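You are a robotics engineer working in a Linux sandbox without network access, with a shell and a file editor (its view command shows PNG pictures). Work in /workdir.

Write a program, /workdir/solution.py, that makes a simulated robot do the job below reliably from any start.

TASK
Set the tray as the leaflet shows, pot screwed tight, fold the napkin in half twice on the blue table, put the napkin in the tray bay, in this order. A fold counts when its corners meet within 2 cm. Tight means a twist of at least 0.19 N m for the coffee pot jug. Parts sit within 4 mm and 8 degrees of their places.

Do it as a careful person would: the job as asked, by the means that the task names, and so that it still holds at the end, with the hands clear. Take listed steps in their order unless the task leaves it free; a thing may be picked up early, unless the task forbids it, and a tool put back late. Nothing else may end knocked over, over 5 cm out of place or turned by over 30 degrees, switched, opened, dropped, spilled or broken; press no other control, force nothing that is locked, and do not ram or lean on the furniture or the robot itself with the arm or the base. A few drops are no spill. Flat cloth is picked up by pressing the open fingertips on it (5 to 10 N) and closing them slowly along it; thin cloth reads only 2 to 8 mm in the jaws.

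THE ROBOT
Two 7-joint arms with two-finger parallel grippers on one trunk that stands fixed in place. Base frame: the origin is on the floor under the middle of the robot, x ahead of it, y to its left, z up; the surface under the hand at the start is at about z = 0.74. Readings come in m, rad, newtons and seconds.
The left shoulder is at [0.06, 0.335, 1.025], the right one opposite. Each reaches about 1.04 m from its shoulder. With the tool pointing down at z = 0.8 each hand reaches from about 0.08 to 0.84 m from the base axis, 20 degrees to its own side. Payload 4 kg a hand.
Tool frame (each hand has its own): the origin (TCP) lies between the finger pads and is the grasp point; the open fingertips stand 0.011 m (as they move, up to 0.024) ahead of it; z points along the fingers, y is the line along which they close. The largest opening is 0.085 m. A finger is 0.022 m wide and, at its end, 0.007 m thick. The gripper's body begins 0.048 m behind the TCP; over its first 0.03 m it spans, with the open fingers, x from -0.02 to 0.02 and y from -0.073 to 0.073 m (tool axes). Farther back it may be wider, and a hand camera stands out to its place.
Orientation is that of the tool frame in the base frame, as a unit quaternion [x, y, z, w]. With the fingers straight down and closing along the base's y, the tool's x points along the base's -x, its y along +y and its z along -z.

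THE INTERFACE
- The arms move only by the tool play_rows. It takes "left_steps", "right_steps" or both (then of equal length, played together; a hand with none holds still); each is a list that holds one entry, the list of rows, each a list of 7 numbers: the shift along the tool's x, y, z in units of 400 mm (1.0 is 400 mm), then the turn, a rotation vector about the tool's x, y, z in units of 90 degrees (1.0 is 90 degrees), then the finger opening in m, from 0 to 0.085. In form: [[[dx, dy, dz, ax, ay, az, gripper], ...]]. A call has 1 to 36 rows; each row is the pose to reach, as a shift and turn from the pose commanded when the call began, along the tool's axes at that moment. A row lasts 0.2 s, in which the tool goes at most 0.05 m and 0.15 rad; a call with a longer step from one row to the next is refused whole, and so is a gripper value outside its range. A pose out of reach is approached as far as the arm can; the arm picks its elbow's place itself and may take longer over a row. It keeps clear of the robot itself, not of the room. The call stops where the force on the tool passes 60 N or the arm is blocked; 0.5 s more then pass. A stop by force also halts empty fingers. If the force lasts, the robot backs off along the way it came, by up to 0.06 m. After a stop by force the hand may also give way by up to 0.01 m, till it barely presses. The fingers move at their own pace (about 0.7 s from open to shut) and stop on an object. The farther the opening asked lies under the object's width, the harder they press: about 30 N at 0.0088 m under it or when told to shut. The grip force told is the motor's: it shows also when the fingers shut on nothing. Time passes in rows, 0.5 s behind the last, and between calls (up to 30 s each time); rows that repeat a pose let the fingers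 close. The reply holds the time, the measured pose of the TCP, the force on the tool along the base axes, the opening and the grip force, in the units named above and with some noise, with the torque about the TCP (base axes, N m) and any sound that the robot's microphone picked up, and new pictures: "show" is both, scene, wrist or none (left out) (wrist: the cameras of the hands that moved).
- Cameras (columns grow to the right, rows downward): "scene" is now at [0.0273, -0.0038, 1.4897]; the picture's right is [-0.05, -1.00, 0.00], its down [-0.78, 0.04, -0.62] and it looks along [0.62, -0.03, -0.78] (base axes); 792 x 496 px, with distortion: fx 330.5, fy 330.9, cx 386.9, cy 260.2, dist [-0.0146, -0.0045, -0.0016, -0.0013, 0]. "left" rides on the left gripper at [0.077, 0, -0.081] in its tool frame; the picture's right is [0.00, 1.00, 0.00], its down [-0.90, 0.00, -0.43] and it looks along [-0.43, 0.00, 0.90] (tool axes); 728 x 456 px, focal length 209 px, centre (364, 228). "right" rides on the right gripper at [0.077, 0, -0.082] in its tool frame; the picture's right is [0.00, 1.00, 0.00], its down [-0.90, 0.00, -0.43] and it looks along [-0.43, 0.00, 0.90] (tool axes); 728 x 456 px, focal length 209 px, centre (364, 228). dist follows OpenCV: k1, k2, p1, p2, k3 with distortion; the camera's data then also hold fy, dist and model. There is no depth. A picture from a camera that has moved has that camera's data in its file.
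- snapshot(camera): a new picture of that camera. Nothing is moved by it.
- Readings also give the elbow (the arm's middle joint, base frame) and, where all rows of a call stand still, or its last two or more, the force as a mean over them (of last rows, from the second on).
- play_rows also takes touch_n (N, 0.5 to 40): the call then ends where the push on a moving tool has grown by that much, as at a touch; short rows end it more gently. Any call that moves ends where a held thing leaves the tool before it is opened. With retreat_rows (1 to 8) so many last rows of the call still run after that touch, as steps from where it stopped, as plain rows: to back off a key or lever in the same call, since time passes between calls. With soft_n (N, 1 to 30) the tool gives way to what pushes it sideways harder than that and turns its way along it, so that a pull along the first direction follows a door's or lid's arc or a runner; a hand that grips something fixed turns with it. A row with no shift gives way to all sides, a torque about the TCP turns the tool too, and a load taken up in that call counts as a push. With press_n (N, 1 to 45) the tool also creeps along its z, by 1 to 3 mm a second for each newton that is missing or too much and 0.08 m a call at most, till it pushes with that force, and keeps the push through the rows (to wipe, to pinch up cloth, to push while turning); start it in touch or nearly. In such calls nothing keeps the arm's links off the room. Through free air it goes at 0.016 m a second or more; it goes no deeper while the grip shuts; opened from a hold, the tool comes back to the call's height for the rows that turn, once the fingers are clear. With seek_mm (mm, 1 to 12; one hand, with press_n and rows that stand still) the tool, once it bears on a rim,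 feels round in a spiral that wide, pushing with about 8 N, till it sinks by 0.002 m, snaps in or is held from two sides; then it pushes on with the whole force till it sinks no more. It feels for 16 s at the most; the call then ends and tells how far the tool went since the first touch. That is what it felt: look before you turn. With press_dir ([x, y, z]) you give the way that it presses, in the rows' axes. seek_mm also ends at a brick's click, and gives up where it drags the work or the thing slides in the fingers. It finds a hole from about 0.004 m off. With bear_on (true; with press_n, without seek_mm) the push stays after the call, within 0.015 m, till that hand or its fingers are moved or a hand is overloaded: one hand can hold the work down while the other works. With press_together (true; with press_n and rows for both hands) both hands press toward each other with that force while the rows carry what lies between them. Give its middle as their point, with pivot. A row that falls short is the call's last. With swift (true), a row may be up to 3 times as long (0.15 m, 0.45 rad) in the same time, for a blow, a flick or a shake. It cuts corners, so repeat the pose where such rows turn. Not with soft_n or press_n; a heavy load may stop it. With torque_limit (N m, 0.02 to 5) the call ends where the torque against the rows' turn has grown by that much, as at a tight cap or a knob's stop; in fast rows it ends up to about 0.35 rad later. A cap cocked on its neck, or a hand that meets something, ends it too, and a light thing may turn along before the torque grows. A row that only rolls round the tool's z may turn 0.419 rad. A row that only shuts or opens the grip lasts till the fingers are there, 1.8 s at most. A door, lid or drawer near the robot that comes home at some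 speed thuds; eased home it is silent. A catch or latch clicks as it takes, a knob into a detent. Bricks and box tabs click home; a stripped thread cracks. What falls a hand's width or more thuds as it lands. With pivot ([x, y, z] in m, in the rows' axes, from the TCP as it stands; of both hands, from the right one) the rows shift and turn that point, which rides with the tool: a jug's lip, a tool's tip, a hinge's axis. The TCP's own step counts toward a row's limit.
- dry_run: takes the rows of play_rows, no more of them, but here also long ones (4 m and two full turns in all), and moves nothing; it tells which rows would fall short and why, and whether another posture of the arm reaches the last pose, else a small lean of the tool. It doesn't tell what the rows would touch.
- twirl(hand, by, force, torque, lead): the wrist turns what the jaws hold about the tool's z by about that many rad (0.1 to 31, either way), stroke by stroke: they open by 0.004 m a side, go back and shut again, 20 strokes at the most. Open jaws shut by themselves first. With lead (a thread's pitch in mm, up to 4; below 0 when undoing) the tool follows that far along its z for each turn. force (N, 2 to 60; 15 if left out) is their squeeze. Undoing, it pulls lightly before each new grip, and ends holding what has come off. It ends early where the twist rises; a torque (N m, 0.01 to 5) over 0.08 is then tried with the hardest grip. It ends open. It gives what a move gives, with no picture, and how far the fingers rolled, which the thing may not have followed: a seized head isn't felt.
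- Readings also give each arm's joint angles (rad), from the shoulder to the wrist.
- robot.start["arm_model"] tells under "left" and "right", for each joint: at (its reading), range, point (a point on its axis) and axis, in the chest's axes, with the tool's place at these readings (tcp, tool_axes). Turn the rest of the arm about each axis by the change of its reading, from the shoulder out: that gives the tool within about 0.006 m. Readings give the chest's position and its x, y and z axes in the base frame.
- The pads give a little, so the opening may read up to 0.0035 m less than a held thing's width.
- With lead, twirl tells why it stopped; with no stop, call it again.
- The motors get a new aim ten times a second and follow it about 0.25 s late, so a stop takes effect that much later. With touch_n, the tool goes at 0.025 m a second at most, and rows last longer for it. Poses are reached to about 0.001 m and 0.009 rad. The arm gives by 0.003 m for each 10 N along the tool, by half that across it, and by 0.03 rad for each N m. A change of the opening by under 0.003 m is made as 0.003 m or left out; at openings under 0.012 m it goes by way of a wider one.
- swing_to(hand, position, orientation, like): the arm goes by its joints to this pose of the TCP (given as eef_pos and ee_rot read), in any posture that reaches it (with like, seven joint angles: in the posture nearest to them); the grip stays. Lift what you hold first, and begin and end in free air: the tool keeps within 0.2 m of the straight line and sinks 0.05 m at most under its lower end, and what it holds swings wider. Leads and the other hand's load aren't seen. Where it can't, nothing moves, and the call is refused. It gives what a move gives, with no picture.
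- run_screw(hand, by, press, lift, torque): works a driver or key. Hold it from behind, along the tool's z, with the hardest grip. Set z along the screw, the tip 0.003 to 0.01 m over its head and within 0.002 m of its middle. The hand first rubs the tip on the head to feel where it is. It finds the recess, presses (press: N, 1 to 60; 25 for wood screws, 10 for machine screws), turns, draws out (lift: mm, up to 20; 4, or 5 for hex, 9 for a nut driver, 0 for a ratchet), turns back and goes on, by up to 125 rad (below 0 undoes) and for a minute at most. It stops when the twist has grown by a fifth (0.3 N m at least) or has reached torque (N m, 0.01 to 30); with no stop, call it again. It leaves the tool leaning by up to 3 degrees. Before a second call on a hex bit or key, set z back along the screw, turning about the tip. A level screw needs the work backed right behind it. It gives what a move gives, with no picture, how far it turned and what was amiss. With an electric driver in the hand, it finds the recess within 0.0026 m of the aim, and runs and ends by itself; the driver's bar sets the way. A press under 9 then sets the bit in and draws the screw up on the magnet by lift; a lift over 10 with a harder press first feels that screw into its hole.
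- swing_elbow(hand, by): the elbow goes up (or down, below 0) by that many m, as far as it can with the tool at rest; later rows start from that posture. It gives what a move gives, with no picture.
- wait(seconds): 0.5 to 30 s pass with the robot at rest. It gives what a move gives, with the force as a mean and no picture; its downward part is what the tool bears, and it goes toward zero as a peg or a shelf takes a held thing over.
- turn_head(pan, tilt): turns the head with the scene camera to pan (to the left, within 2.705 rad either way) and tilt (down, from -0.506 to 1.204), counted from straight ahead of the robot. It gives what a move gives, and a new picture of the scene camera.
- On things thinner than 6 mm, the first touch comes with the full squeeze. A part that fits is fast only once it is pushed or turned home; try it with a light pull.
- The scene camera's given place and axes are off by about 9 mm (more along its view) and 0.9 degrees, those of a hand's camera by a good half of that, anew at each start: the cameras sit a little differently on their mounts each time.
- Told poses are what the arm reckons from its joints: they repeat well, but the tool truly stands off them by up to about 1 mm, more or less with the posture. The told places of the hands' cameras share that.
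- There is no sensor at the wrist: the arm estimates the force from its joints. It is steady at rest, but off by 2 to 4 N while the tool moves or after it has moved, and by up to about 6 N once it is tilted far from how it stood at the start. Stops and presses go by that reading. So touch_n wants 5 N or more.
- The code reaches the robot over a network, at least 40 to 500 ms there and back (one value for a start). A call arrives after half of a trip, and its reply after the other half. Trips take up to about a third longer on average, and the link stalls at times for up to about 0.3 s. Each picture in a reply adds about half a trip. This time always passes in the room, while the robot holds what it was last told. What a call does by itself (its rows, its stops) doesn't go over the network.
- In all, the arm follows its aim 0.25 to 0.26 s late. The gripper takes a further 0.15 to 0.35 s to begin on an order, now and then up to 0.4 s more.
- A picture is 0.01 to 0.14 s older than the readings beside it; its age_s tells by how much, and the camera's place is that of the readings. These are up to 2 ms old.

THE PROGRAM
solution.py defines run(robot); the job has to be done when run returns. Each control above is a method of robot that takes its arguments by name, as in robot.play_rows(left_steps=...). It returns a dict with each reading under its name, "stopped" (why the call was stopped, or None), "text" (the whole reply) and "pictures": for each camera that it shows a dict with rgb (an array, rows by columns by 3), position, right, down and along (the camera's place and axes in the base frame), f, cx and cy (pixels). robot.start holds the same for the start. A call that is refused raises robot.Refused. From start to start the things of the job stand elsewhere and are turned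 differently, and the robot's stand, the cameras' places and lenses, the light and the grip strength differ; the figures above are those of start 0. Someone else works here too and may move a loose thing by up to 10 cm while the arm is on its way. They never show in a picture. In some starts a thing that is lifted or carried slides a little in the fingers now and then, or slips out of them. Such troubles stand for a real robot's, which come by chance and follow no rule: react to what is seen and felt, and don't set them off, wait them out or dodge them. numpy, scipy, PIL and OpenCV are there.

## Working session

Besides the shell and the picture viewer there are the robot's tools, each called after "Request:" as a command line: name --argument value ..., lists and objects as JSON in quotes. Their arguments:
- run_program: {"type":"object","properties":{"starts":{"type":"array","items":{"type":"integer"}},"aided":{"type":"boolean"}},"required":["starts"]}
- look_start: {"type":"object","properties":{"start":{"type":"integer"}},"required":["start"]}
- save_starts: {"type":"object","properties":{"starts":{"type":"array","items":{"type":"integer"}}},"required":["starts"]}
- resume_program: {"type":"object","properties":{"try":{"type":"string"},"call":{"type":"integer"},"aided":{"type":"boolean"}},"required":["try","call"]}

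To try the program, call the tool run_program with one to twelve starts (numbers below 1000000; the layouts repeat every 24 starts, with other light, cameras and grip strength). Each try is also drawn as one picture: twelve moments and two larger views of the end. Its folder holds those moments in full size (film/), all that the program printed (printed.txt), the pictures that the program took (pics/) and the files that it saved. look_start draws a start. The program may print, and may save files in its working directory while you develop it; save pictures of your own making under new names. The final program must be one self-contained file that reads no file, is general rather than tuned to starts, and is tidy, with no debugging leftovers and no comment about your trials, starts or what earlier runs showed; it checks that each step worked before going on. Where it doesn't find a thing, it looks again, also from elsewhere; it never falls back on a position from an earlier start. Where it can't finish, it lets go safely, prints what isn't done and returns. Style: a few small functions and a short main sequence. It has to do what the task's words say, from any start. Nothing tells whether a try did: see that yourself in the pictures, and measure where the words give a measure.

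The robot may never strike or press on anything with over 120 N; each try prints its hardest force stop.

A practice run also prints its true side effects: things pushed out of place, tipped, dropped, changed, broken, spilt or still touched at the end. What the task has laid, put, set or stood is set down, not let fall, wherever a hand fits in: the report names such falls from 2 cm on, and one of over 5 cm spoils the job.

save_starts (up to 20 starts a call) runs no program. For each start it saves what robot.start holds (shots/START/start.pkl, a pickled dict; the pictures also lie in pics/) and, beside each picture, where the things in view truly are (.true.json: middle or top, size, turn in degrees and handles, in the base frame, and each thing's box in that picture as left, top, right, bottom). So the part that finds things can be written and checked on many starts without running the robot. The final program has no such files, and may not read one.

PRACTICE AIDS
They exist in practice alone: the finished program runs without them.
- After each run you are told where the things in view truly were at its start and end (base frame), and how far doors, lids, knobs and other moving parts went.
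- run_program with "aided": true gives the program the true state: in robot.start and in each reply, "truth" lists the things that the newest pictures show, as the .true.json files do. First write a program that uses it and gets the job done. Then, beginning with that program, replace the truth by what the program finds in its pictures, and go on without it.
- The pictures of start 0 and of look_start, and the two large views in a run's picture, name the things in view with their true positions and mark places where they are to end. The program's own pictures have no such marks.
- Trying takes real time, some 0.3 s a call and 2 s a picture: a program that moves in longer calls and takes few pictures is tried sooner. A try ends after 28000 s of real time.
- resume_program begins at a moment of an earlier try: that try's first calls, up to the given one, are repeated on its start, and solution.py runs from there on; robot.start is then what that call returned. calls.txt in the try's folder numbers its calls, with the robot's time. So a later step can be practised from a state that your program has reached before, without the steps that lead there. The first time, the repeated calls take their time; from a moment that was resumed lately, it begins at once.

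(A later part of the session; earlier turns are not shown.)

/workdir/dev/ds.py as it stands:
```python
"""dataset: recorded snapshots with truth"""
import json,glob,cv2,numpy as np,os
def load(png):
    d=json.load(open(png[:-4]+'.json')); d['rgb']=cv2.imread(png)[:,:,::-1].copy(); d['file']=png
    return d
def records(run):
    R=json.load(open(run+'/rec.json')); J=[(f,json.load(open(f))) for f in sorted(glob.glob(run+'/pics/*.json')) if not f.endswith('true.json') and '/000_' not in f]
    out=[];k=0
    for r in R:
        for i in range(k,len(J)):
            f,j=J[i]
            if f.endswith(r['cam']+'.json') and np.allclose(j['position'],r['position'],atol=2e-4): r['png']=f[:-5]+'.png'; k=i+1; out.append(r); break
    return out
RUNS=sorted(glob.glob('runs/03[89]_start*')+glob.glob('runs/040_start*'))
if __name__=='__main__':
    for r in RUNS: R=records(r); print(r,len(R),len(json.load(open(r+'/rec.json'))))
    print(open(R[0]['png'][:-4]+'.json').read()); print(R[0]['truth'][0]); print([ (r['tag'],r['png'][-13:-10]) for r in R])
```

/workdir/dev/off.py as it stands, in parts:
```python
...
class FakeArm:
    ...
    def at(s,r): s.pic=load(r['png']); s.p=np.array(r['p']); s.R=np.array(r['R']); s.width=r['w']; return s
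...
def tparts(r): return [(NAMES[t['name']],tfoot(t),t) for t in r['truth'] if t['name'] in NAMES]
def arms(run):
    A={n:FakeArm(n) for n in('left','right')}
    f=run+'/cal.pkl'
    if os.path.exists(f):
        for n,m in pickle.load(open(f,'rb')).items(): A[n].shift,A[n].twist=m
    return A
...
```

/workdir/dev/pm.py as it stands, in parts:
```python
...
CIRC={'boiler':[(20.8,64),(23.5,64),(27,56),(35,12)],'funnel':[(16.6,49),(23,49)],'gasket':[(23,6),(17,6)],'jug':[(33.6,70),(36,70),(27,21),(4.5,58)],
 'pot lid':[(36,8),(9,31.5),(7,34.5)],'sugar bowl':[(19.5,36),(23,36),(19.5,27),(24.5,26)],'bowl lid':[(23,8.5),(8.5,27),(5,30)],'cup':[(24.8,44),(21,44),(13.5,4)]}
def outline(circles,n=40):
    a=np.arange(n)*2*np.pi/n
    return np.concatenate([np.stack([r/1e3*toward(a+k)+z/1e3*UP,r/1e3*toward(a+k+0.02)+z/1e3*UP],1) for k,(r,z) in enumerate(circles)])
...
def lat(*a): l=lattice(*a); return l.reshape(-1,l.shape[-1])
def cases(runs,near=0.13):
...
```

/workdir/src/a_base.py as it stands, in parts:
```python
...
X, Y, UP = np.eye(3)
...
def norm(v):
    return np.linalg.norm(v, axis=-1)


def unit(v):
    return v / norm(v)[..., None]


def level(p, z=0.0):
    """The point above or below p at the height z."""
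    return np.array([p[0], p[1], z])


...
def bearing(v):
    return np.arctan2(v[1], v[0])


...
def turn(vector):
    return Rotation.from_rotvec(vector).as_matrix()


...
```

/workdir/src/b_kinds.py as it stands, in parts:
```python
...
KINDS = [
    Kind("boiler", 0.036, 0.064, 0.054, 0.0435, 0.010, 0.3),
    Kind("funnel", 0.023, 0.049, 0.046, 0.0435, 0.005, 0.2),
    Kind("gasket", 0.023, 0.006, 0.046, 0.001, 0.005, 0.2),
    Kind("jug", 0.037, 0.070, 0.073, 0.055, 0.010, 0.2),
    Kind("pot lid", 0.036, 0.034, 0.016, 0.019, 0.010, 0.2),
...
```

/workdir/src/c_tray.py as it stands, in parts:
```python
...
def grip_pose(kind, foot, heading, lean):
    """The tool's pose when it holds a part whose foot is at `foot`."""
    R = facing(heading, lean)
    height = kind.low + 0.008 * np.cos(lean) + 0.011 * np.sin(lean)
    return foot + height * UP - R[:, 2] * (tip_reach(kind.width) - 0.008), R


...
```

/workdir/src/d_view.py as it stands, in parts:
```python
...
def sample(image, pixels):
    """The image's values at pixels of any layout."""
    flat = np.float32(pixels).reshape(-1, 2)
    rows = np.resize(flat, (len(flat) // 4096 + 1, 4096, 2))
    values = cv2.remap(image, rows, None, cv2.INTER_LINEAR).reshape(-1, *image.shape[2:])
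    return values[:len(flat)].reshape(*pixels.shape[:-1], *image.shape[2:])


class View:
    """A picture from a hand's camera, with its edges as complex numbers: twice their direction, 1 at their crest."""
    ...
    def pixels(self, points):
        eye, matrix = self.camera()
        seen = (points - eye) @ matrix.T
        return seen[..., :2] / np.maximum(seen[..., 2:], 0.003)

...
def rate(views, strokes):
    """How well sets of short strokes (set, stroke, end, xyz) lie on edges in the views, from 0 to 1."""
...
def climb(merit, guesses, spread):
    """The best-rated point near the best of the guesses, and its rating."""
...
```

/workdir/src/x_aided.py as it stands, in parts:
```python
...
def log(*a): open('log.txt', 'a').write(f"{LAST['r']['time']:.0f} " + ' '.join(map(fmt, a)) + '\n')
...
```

View /workdir/v/m.png

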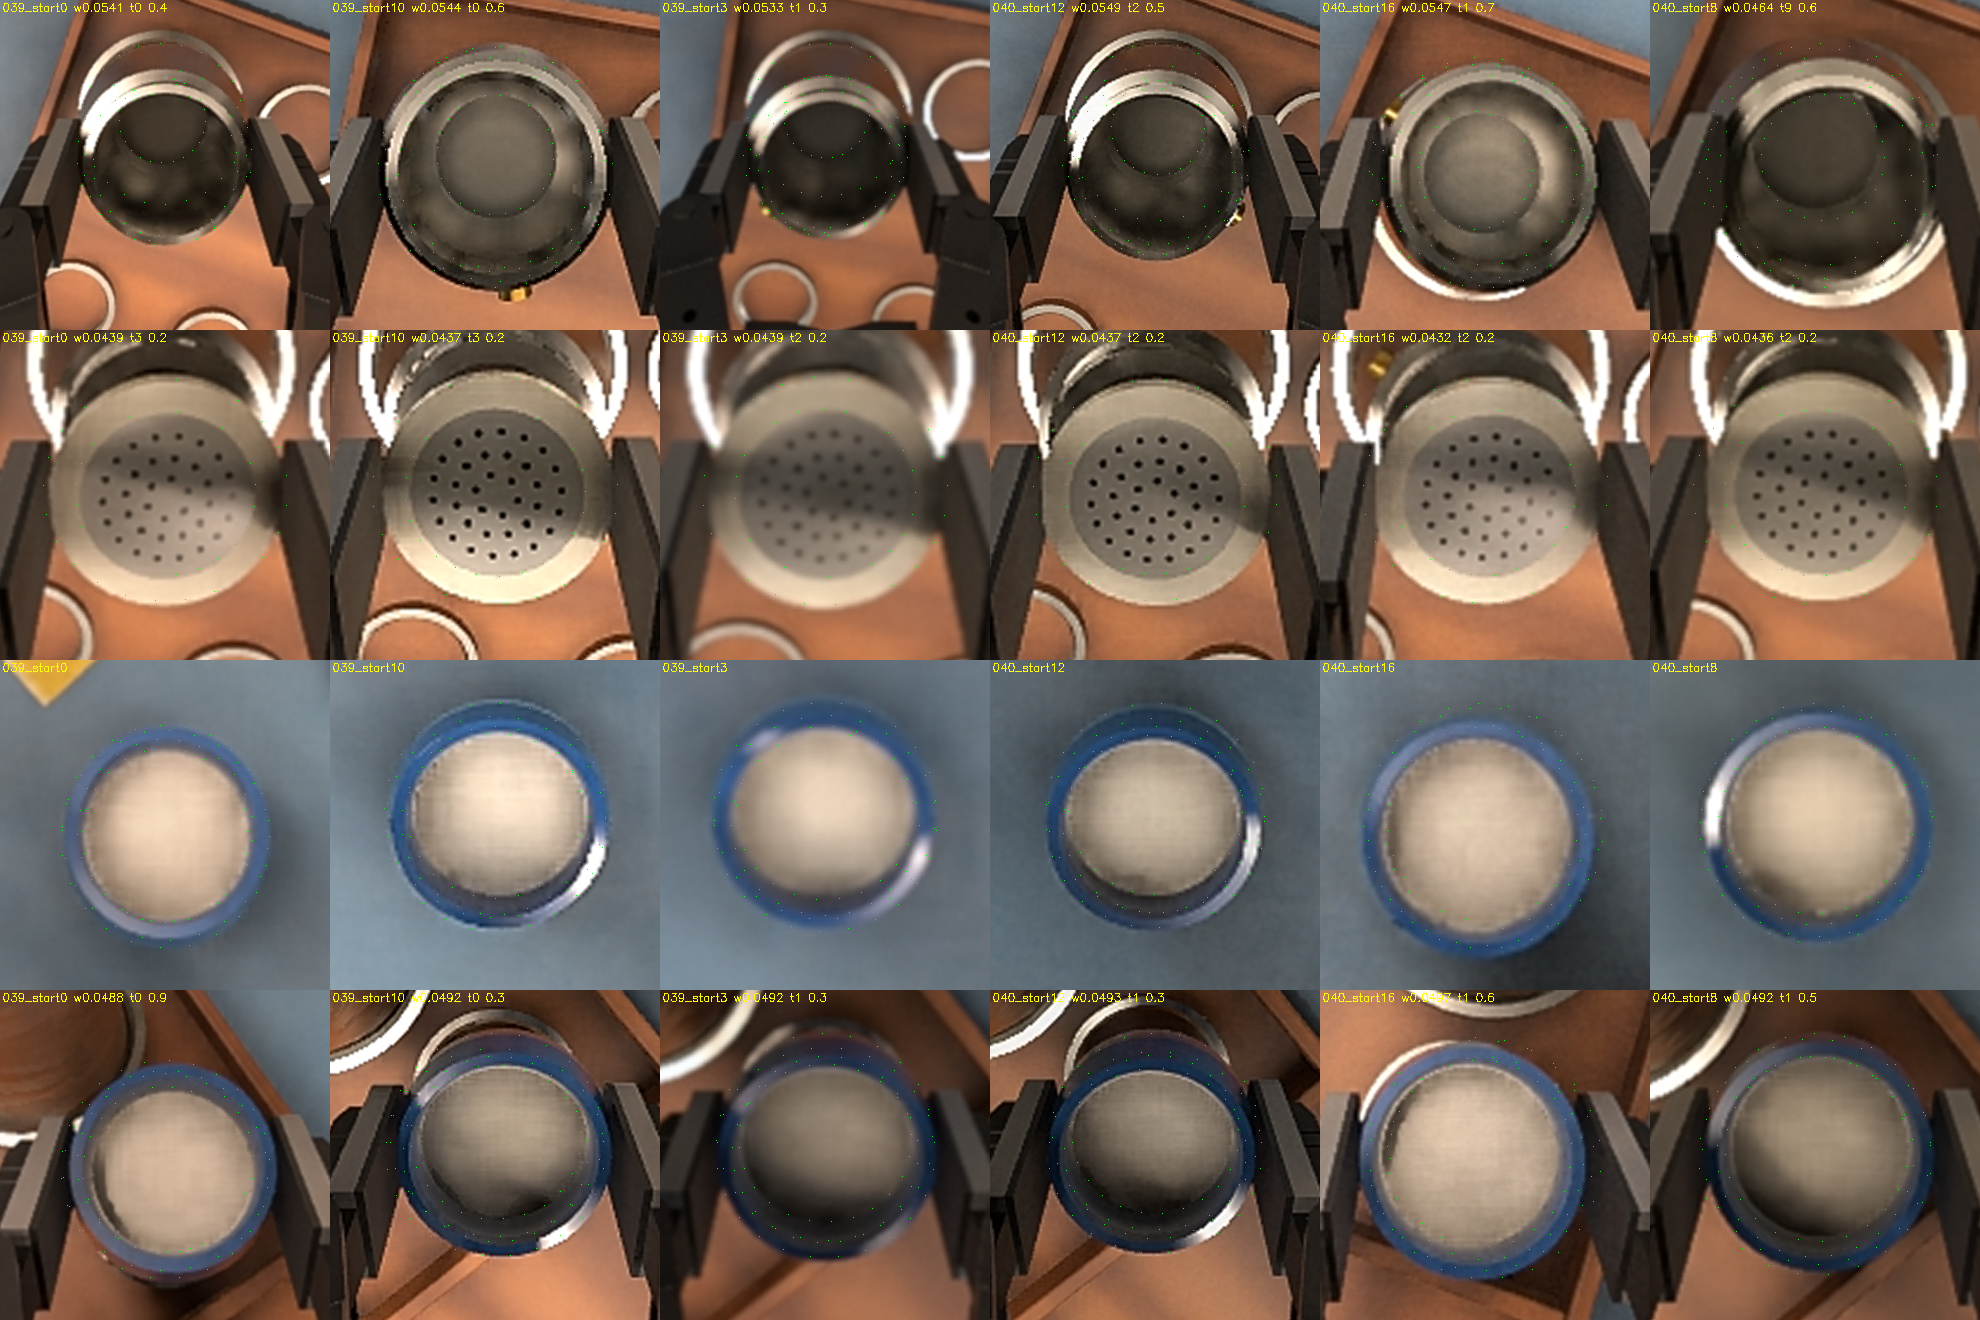

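```bash
cd /workdir; cat > dev/p8.py <<'EOF'
from pm import *
C=[]
for run,r,v,n,f,t,tag in cases(RUNS[4:]):
    c=np.int32(v.pixels(f+t['size'][2]/2*UP)); h=230 if n=='jug' else 150; x0,y0=np.maximum(c-h,0); v=copy.copy(v)
    d=dict(p=v.p,R=v.R,width=v.width,told_eye=v.told_eye,told_axes=v.told_axes,lens=v.lens-np.outer([x0,y0,0],v.lens[2]),rgb=np.uint8(v.rgb[y0:c[1]+h,x0:c[0]+h]),clear=np.uint8(v.clear[y0:c[1]+h,x0:c[0]+h]))
    C.append((run,n,f,t,tag,d))
pickle.dump(C,open('v/crops.pkl','wb')); print(len(C))
EOF
python dev/p8.py
cat > dev/p9.py <<'EOF'
from pm import *
K={k.name:k for k in KINDS}
C=pickle.load(open('v/crops.pkl','rb')); AR={run:arms(run)['right'] for run in RUNS}
def edges(rgb,lw=1.0,sig=0.9,k=5,eps=0.012,off=25):
    L=np.log(np.float32(rgb)+off); L-=(1-lw)*L.mean(2,keepdims=True); sm=cv2.GaussianBlur(L,(0,0),sig)
    s=cv2.Sobel(sm,-1,1,0,scale=0.125)+1j*cv2.Sobel(sm,-1,0,1,scale=0.125)
    return np.complex64((s**2).sum(2)/(cv2.dilate((abs(s)**2).sum(2),np.ones((k,k)))+eps**2))[...,None].view(np.float32)
def views(names,tags,**kw):
    for run,n,f,t,tag,d in C:
        if n in names and tag in tags:
            v=View.__new__(View); v.__dict__.update(d); v.arm=AR[run]; v.clear=np.float32(v.clear); v.edges=edges(v.rgb,**kw); yield run,v,n,f,t,tag
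def held(v,n,m):
    Rt=v.R; lean=np.arccos(-Rt[2,2]); x=unit(level(Rt[:,0])); y=np.cross(UP,x); B=np.array([x,y,UP])
    nom=v.p-grip_pose(K[n],np.zeros(3),bearing(x),lean)[0]; piv=K[n].height*UP; m0=m-piv
    def pose(P): return (nom+piv+P[:,:3]@B)[:,None,None]+(m0.reshape(-1,3)@turn(P[:,3:]@B[:2]).transpose(0,2,1)).reshape(len(P),-1,2,3)
    merit=lambda P:rate([v],pose(P))-np.abs(P)@[2,2,1,0.2,0.2]
    p,s=climb(merit,lat(np.array([0,0,-0.007,0,0]),[.008,.002,.013,0,0],[.001,.001,.001,1,1]),np.array([.0007,.0007,.001,0.02,0.02]))
    p,s=climb(merit,lat(p*[1,1,1,0,0],[0,0,0,0.2,0.3],[1,1,1,0.02,0.02]),np.array([.0007,.0007,.001,0.02,0.02]))
    return B,nom+piv+p[:3]@B-turn(p[3:]@B[:2])@piv/2-piv/2,p,s
if __name__=='__main__':
    np.set_printoptions(precision=2,suppress=True,linewidth=200)
    CIRC.update({'boiler':[(20.8,64),(23.5,64),(27,56),(35,12),(19.8,4)],'gasket':[(22.6,6),(22.6,0),(17,6)]})
    for kw in eval(sys.argv[1]):
        print(kw); res={}
        for run,v,n,f,t,tag in views(K,['held'],**kw):
            B,g,p,s=held(v,n,outline(CIRC[n],32)); res.setdefault(n,[]).append(np.r_[B@(g-f)*1e3,np.degrees(norm(p[3:]))-t['tilt'],s])
        for k in res: a=np.array(res[k]); print(f' {k:11s}','mean',a.mean(0),'sd',a.std(0),'max',abs(a[:,:4]).max(0),a[:,-1].min().round(2),flush=True)
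EOF
export OMP_NUM_THREADS=1 OPENBLAS_NUM_THREADS=1; (python dev/p9.py "[{},dict(lw=0.25,eps=0.006)]" > v/o0.txt & python dev/p9.py "[dict(lw=0.4,eps=0.008),dict(lw=0.4,eps=0.008,sig=1.3,k=7)]" > v/o1.txt; wait); cat v/o0.txt v/o1.txt
```

```text
462
{}
 boiler      mean [ 0.3  -0.3   0.43  0.69  0.37] sd [0.72 0.8  0.57 1.18 0.05] max [1.22 2.08 1.21 4.83] 0.3
 funnel      mean [-0.37 -0.33 -0.01  0.98  0.51] sd [1.08 0.57 1.36 0.98 0.05] max [2.13 1.41 3.04 3.29] 0.39
 gasket      mean [-0.99 -0.14 -1.71  0.87  0.35] sd [0.88 0.66 1.14 1.41 0.02] max [2.88 2.   3.46 2.86] 0.3
 jug         mean [-0.23 -0.14  0.01  0.02  0.44] sd [0.73 0.53 0.84 0.41 0.02] max [2.11 1.48 2.26 0.94] 0.38
 pot lid     mean [ 0.45 -0.22  0.74  0.14  0.44] sd [0.6  0.55 0.75 0.47 0.03] max [1.23 1.37 2.66 0.87] 0.38
 sugar bowl  mean [-0.6  -0.33 -2.43  1.35  0.38] sd [2.   1.3  4.02 0.92 0.07] max [ 6.19  2.54 14.    2.97] 0.26
 bowl lid    mean [-0.13 -0.46 -0.81  0.41  0.35] sd [0.79 1.01 1.11 0.62 0.03] max [1.75 2.04 3.24 1.34] 0.31
 cup         mean [ 0.01 -0.19  0.36  0.24  0.5 ] sd [0.71 0.65 0.74 0.31 0.07] max [1.93 1.57 1.65 0.88] 0.38
{'lw': 0.25, 'eps': 0.006}
 boiler      mean [ 0.33 -0.43  1.32  0.21  0.37] sd [0.86 0.84 3.85 2.38 0.05] max [ 2.29  2.29 17.05  7.78] 0.27
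 funnel      mean [-0.42 -0.36  0.02  1.07  0.52] sd [1.07 0.59 1.33 0.93 0.05] max [1.8  1.47 2.84 2.87] 0.4
 gasket      mean [-0.97 -0.19 -1.64  0.78  0.35] sd [0.84 0.67 1.03 1.47 0.02] max [2.92 1.95 3.28 3.88] 0.3
 jug         mean [-0.21 -0.14  0.05  0.07  0.46] sd [0.77 0.54 0.86 0.37 0.02] max [2.1  1.52 2.17 0.94] 0.4
 pot lid     mean [ 0.53 -0.22  0.89  0.14  0.44] sd [0.64 0.58 0.86 0.52 0.03] max [1.59 1.44 3.15 1.  ] 0.39
 sugar bowl  mean [-0.34 -0.59 -1.01  1.13  0.46] sd [0.69 1.08 1.93 1.29 0.09] max [1.37 2.2  6.56 3.67] 0.34
 bowl lid    mean [-0.06 -0.47 -0.48  0.35  0.4 ] sd [0.82 0.97 0.77 1.   0.03] max [1.58 2.   2.11 3.95] 0.35
 cup         mean [-0.   -0.18  0.37  0.32  0.5 ] sd [0.7  0.66 0.78 0.49 0.06] max [2.05 1.68 1.82 2.17] 0.38
{'lw': 0.4, 'eps': 0.008}
 boiler      mean [ 0.2  -0.53  0.79  0.45  0.37] sd [0.83 1.04 1.58 1.52 0.05] max [1.66 3.64 6.93 5.49] 0.28
 funnel      mean [-0.38 -0.31  0.04  1.03  0.52] sd [1.07 0.57 1.35 0.95 0.05] max [1.97 1.29 2.88 3.42] 0.39
 gasket      mean [-1.04 -0.21 -1.8   0.84  0.35] sd [0.78 0.61 1.02 1.31 0.02] max [2.94 1.74 3.16 2.84] 0.3
 jug         mean [-0.21 -0.13  0.03  0.02  0.46] sd [0.73 0.52 0.83 0.4  0.02] max [2.16 1.41 2.18 0.82] 0.4
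 pot lid     mean [ 0.48 -0.2   0.78  0.13  0.44] sd [0.61 0.56 0.8  0.47 0.03] max [1.32 1.43 2.79 0.83] 0.39
 sugar bowl  mean [-0.41 -0.47 -1.27  0.97  0.44] sd [1.06 1.2  2.55 1.27 0.09] max [3.   2.24 7.62 3.13] 0.31
 bowl lid    mean [-0.13 -0.47 -0.54  0.09  0.38] sd [0.82 0.96 0.67 0.55 0.03] max [1.64 2.11 1.74 1.  ] 0.33
 cup         mean [-0.01 -0.19  0.33  0.25  0.5 ] sd [0.7  0.64 0.75 0.35 0.07] max [1.91 1.57 1.84 1.01] 0.38
{'lw': 0.4, 'eps': 0.008, 'sig': 1.3, 'k': 7}
 boiler      mean [ 0.38 -0.48  0.85  0.59  0.37] sd [0.96 0.97 1.71 1.6  0.04] max [2.36 3.32 7.32 5.69] 0.3
 funnel      mean [-0.47 -0.36 -0.08  1.12  0.52] sd [0.94 0.58 1.24 0.92 0.04] max [1.76 1.37 2.78 3.31] 0.44
 gasket      mean [-0.97 -0.17 -1.56  0.52  0.35] sd [0.85 0.65 1.05 1.23 0.02] max [3.02 1.87 3.21 2.34] 0.31
 jug         mean [-0.2  -0.16  0.07  0.05  0.47] sd [0.73 0.53 0.8  0.41 0.02] max [2.1  1.41 1.83 1.01] 0.42
 pot lid     mean [ 0.49 -0.2   0.78  0.04  0.44] sd [0.61 0.56 0.81 0.48 0.02] max [1.34 1.47 3.01 1.  ] 0.4
 sugar bowl  mean [-1.05 -0.42 -2.66  0.81  0.42] sd [1.81 1.19 4.07 1.15 0.09] max [ 6.79  2.14 14.5   3.2 ] 0.3
 bowl lid    mean [-0.13 -0.45 -0.55  0.02  0.37] sd [0.78 0.97 0.78 0.52 0.03] max [1.58 2.03 1.64 1.  ] 0.31
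 cup         mean [-0.03 -0.19  0.34  0.25  0.5 ] sd [0.72 0.66 0.77 0.43 0.06] max [2.06 1.64 1.84 1.62] 0.4
```

```bash
cd /workdir; cat > dev/p10.py <<'EOF'
from p9 import *
np.set_printoptions(precision=2,suppress=True,linewidth=200)
def test(n,circ,**kw):
    H=[];O={'hover':[],'set':[]}; m=outline(circ,32)
    for run,v,n,f,t,tag in views([n],['held','hover','set'],**kw):
        if tag=='held': B,g,p,s=held(v,n,m); H.append(np.r_[B@(g-f)*1e3,np.degrees(norm(p[3:]))-t['tilt'],s])
        elif t['tilt']<2:
            x=unit(level(v.R[:,0])); B=np.array([x,np.cross(UP,x),UP])
            p,s=climb(lambda P:rate([v],(f+P)[:,None,None]+m)-abs(P[:,2]),lat(np.zeros(3),[.004,.004,.008],[.001,.001,.002]),np.array([.0007,.0007,.001])); O[tag].append(np.r_[B@p*1e3,s])
    a=np.array(H); print(n,circ,kw,'\n  held',a.mean(0),'sd',a.std(0),'max',abs(a[:,:4]).max(0))
    for k in O: a=np.array(O[k]); print('  ',k,a.mean(0),'sd',a.std(0),'max',abs(a[:,:3]).max(0),flush=True) if len(a) else 0
if sys.argv[1]=='0':
    test('sugar bowl',[(19.5,36),(23,36),(19.5,27),(24.5,26)],lw=0.0,eps=0.006)
    test('sugar bowl',[(19.5,36),(23,36),(25,20)],lw=0.0,eps=0.006)
    test('sugar bowl',[(19.5,36),(23,36)],lw=0.1,eps=0.006)
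    test('sugar bowl',[(19.5,36),(23,36),(20.5,25),(25,22)],lw=0.15,eps=0.006)
    test('bowl lid',[(23,8.5),(8.5,27),(5,30)],lw=0.15,eps=0.006)
else:
    test('gasket',[(22.3,6),(22.3,0),(16.7,6)])
    test('gasket',[(22.6,6),(22.6,2),(16.5,6)])
    test('gasket',[(22.6,5),(16.5,6)])
    test('funnel',[(16.6,49),(23,49)])
    test('funnel',[(16.5,49),(22.8,48.5)])
    test('boiler',[(20.8,64),(23.5,64),(27,56),(35,12),(19.8,4)])
EOF
export OMP_NUM_THREADS=1 OPENBLAS_NUM_THREADS=1; (python dev/p10.py 0 > v/o0.txt & python dev/p10.py 1 > v/o1.txt; wait); cat v/o0.txt v/o1.txt
```

```text
sugar bowl [(19.5, 36), (23, 36), (19.5, 27), (24.5, 26)] {'lw': 0.0, 'eps': 0.006} 
  held [-0.53 -0.59 -0.9   1.38  0.45] sd [0.89 1.31 1.31 1.51 0.08] max [2.35 2.86 3.61 3.89]
   hover [-0.19 -0.33 -0.92  0.54] sd [0.95 0.82 0.63 0.05] max [2.36 1.81 2.11]
   set [-0.65 -0.47 -1.01  0.51] sd [0.97 1.17 1.5  0.07] max [2.57 2.51 4.23]
sugar bowl [(19.5, 36), (23, 36), (25, 20)] {'lw': 0.0, 'eps': 0.006} 
  held [-0.58 -0.41 -1.11  2.72  0.45] sd [2.14 1.28 3.07 2.78 0.09] max [4.98 2.97 8.66 8.92]
   hover [-0.26 -0.28 -2.82  0.53] sd [1.01 0.81 3.62 0.07] max [ 2.58  1.76 11.89]
   set [-0.14 -0.43 -0.93  0.53] sd [0.74 1.08 1.23 0.08] max [1.32 1.92 3.25]
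sugar bowl [(19.5, 36), (23, 36)] {'lw': 0.1, 'eps': 0.006} 
  held [ 0.16 -0.61 -1.88  0.37  0.51] sd [1.09 1.06 3.09 0.81 0.1 ] max [2.9  2.53 8.84 2.5 ]
   hover [ 0.07 -0.28 -1.08  0.63] sd [1.   0.8  1.15 0.05] max [2.55 1.82 2.9 ]
   set [-0.13 -0.39 -0.57  0.65] sd [0.85 1.11 1.16 0.05] max [1.47 2.01 3.05]
sugar bowl [(19.5, 36), (23, 36), (20.5, 25), (25, 22)] {'lw': 0.15, 'eps': 0.006} 
  held [-0.7  -0.38 -1.68  0.98  0.45] sd [1.42 1.25 1.66 1.3  0.09] max [3.73 2.51 4.58 5.29]
   hover [-0.04 -0.25 -1.19  0.55] sd [1.02 0.79 1.09 0.07] max [2.75 1.77 3.51]
   set [-0.2  -0.43 -0.59  0.56] sd [0.83 1.08 0.82 0.07] max [1.45 2.01 2.03]
bowl lid [(23, 8.5), (8.5, 27), (5, 30)] {'lw': 0.15, 'eps': 0.006} 
  held [-0.16 -0.53 -0.71  0.32  0.4 ] sd [0.75 0.98 0.87 1.06 0.04] max [1.55 1.99 3.27 4.  ]
   hover [-0.   -0.35  0.48  0.5 ] sd [0.86 0.77 0.85 0.02] max [1.9  1.81 2.86]
   set [-0.03 -0.53  0.63  0.5 ] sd [0.89 0.94 1.15 0.03] max [1.74 1.92 3.61]
gasket [(22.3, 6), (22.3, 0), (16.7, 6)] {} 
  held [-0.3  -0.18 -0.28  1.08  0.37] sd [0.79 0.61 1.05 1.16 0.02] max [2.15 1.7  2.65 3.02]
   hover [ 1.52 -0.05  4.36  0.44] sd [0.73 0.61 0.73 0.03] max [2.83 1.55 6.07]
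   set [ 1.08 -0.16  3.61  0.4 ] sd [0.73 0.62 0.84 0.03] max [2.46 1.42 5.89]
gasket [(22.6, 6), (22.6, 2), (16.5, 6)] {} 
  held [-0.07 -0.2   0.01  0.76  0.4 ] sd [0.68 0.6  0.86 0.82 0.02] max [1.56 1.64 1.71 2.6 ]
   hover [ 1.07 -0.03  3.35  0.5 ] sd [0.73 0.63 0.74 0.04] max [2.48 1.69 5.43]
   set [ 1.08 -0.14  3.27  0.42] sd [0.74 0.63 0.78 0.03] max [2.41 1.49 5.34]
gasket [(22.6, 5), (16.5, 6)] {} 
  held [-0.53 -0.19 -0.54  2.63  0.49] sd [0.81 0.62 1.1  0.97 0.02] max [2.11 1.75 2.48 4.46]
   hover [ 1.23 -0.03  4.05  0.61] sd [0.72 0.62 0.68 0.05] max [2.56 1.64 5.71]
   set [ 1.48 -0.12  4.66  0.49] sd [0.72 0.63 0.72 0.03] max [2.6  1.5  6.55]
funnel [(16.6, 49), (23, 49)] {} 
  held [-0.37 -0.33 -0.01  0.98  0.51] sd [1.08 0.57 1.36 0.98 0.05] max [2.13 1.41 3.04 3.29]
   hover [ 0.28 -0.31  0.42  0.6 ] sd [0.65 0.6  0.58 0.05] max [1.33 1.39 1.37]
   set [0.97 0.05 1.81 0.45] sd [0.85 0.54 1.19 0.03] max [2.22 1.72 3.32]
funnel [(16.5, 49), (22.8, 48.5)] {} 
  held [-0.7  -0.32  0.66  2.25  0.51] sd [1.06 0.57 1.37 1.05 0.04] max [2.41 1.52 3.45 4.33]
   hover [ 0.74 -0.31  1.97  0.59] sd [0.62 0.6  0.56 0.04] max [1.9  1.36 3.07]
   set [1.28 0.04 2.73 0.42] sd [0.89 0.54 1.49 0.03] max [2.51 1.72 4.32]
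boiler [(20.8, 64), (23.5, 64), (27, 56), (35, 12), (19.8, 4)] {} 
  held [ 0.3  -0.3   0.43  0.69  0.37] sd [0.72 0.8  0.57 1.18 0.05] max [1.22 2.08 1.21 4.83]
   hover [ 0.12 -0.31  0.95  0.4 ] sd [0.7  0.62 0.81 0.04] max [1.7  1.68 3.02]
   set [-0.18 -0.    0.58  0.37] sd [0.74 0.65 0.94 0.04] max [1.49 2.11 3.11]
```

```bash
cd /workdir
cat > dev/p11.py <<'EOF'
from pm import *
MARK={'boiler':[(8,64),(22,64)],'funnel':[(8,49),(20,49)],'gasket':[(8,6),(20,6)],'jug':[(28,70),(35,70)],'pot lid':[(3,34),(28,10)],'sugar bowl':[(8,30),(21.3,36)],'bowl lid':[(3,30),(19,10)],'cup':[(8,44),(23,44)]}
res={}; T=[]
for run in RUNS[4:]:
    A=arms(run); R=[r for r in records(run) if r['tag']=='survey']; P={}
    for r in R:
        for n,f,t in tparts(r): P[n,round(f[0],2),round(f[1],2)]=f
    tr=[t for r in R for t in r['truth'] if t['name']=='coffee tray'][0]; nap=[t for r in R for t in r['truth'] if t['name']=='napkin'][0]
    cols={}; tb=[]
    for r in R:
        v=View(A[r['cam']].at(r)); c=v.rgb[::4,::4][v.clear[::4,::4]>0]+1; b=np.log(c[:,2]/c[:,0]); ok=(b>0.1)&(c[:,2]>50); tab=np.median(c[ok],0); tb.append(np.r_[tab,ok.mean()])
        def col(pts):
            px=v.pixels(pts); return np.log((np.median(sample(v.rgb,px),0)+10)/(tab+10)) if sample(v.clear,px).min()>0.9 else None
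        for k,f in P.items():
            for j,c_ in enumerate(MARK[k[0]]):
                x=col(f+outline([c_],16)[:,0])
                if x is not None: cols.setdefault((k,j),[]).append(x)
        for nm,pts in(('tray',level(tr['centre'],0.745)-0.08*Y+outline([(50,0)],16)[:,0]),('napkin',level(np.mean(nap['own_corners'],0),0.74)+outline([(80,0)],16)[:,0])):
            x=col(pts)
            if x is not None: cols.setdefault(((nm,),0),[]).append(x)
    tb=np.array(tb); print(run[5:],np.round(tb[0::2,:3].mean(0)),np.round(tb[1::2,:3].mean(0)),np.round(tb[:,2].min()),np.round(tb[:,2].max()),tb[:,3].min().round(2),'minviews',min(len(c) for c in cols.values()))
    for (k,j),c in cols.items(): c=np.array(c); res.setdefault((k[0],j),[]).append(np.median(np.c_[c.mean(1),c[:,0]-c[:,1],c[:,2]-c[:,1]],0))
np.set_printoptions(precision=2,suppress=True,linewidth=200)
for k in sorted(res): a=np.array(res[k]); print(k,len(a),'L,R-G,B-G',np.median(a,0),'min',a.min(0),'max',a.max(0))
EOF
time python dev/p11.py
```

```text
039_start0 [121. 133. 140.] [120. 133. 141.] 131.0 155.0 0.18 minviews 3
039_start10 [100. 117. 131.] [136. 157. 169.] 127.0 181.0 0.31 minviews 3
039_start13 [122. 138. 146.] [101. 142. 161.] 131.0 169.0 0.26 minviews 3
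039_start2 [128. 147. 150.] [127. 142. 146.] 135.0 166.0 0.16 minviews 1
039_start3 [101. 116. 122.] [109. 125. 136.] 116.0 152.0 0.22 minviews 2
039_start9 [ 92. 101. 106.] [119. 131. 140.] 100.0 147.0 0.17 minviews 3
040_start1 [119. 144. 160.] [133. 159. 176.] 140.0 184.0 0.26 minviews 3
040_start11 [108. 127. 142.] [ 93. 110. 123.] 121.0 147.0 0.29 minviews 1
040_start12 [116. 134. 145.] [107. 124. 134.] 126.0 151.0 0.23 minviews 3
040_start14 [125. 141. 150.] [130. 148. 157.] 132.0 170.0 0.28 minviews 2
040_start15 [116. 134. 145.] [131. 151. 164.] 139.0 170.0 0.28 minviews 3
040_start16 [108. 130. 145.] [125. 141. 151.] 127.0 156.0 0.28 minviews 1
040_start17 [114. 130. 139.] [120. 145. 163.] 129.0 173.0 0.28 minviews 3
040_start4 [109. 119. 125.] [113. 125. 133.] 114.0 148.0 0.2 minviews 3
040_start5 [117. 134. 144.] [129. 151. 166.] 137.0 177.0 0.32 minviews 2
040_start6 [101. 116. 121.] [115. 129. 136.] 113.0 145.0 0.23 minviews 3
040_start7 [119. 136. 143.] [117. 133. 135.] 127.0 154.0 0.13 minviews 3
040_start8 [105. 119. 124.] [116. 132. 138.] 120.0 146.0 0.26 minviews 3
('boiler', 0) 18 L,R-G,B-G [-0.65  0.24 -0.24] min [-0.92  0.22 -0.26] max [-0.57  0.27 -0.22]
('boiler', 1) 18 L,R-G,B-G [-0.19  0.21 -0.19] min [-0.26  0.15 -0.21] max [ 0.01  0.24 -0.17]
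('bowl lid', 0) 18 L,R-G,B-G [ 0.55  0.14 -0.11] min [ 0.5   0.1  -0.19] max [ 0.68  0.19 -0.08]
('bowl lid', 1) 18 L,R-G,B-G [-0.14 -0.13  0.22] min [-0.25 -0.17  0.18] max [-0.06 -0.06  0.25]
('cup', 0) 36 L,R-G,B-G [-0.18  0.25 -0.24] min [-0.3   0.23 -0.26] max [-0.04  0.26 -0.22]
('cup', 1) 36 L,R-G,B-G [ 0.47  0.15 -0.14] min [ 0.34  0.1  -0.18] max [ 0.61  0.19 -0.08]
('funnel', 0) 18 L,R-G,B-G [-0.5   0.41 -0.26] min [-0.57  0.38 -0.28] max [-0.43  0.44 -0.25]
('funnel', 1) 18 L,R-G,B-G [ 0.49  0.14 -0.11] min [ 0.14  0.1  -0.18] max [ 0.63  0.22 -0.05]
('gasket', 0) 18 L,R-G,B-G [ 0.41  0.19 -0.17] min [ 0.34  0.14 -0.18] max [ 0.48  0.22 -0.1 ]
('gasket', 1) 18 L,R-G,B-G [ 0.54  0.14 -0.15] min [ 0.42  0.11 -0.2 ] max [ 0.6   0.19 -0.08]
('jug', 0) 18 L,R-G,B-G [-1.18  1.37 -0.31] min [-1.31  1.2  -0.37] max [-0.97  1.53 -0.27]
('jug', 1) 18 L,R-G,B-G [-0.09  0.75 -0.15] min [-0.91  0.48 -0.19] max [ 0.14  1.28 -0.1 ]
('napkin', 0) 18 L,R-G,B-G [ 0.18  0.33 -0.73] min [ 0.12  0.28 -0.87] max [ 0.22  0.36 -0.59]
('pot lid', 0) 18 L,R-G,B-G [-0.65  0.23 -0.16] min [-0.8   0.22 -0.17] max [-0.19  0.25 -0.14]
('pot lid', 1) 18 L,R-G,B-G [-0.03  0.23 -0.2 ] min [-0.17  0.2  -0.22] max [ 0.16  0.26 -0.16]
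('sugar bowl', 0) 18 L,R-G,B-G [ 0.47  0.2  -0.18] min [ 0.4   0.13 -0.2 ] max [ 0.52  0.23 -0.14]
('sugar bowl', 1) 18 L,R-G,B-G [-0.01  0.01  0.1 ] min [-0.44 -0.1  -0.  ] max [0.38 0.09 0.21]
('tray', 0) 18 L,R-G,B-G [-0.17  0.59 -0.47] min [-0.21  0.53 -0.54] max [-0.05  0.61 -0.39]
real	0m22.152s
user	0m21.675s
sys	0m0.761s
```

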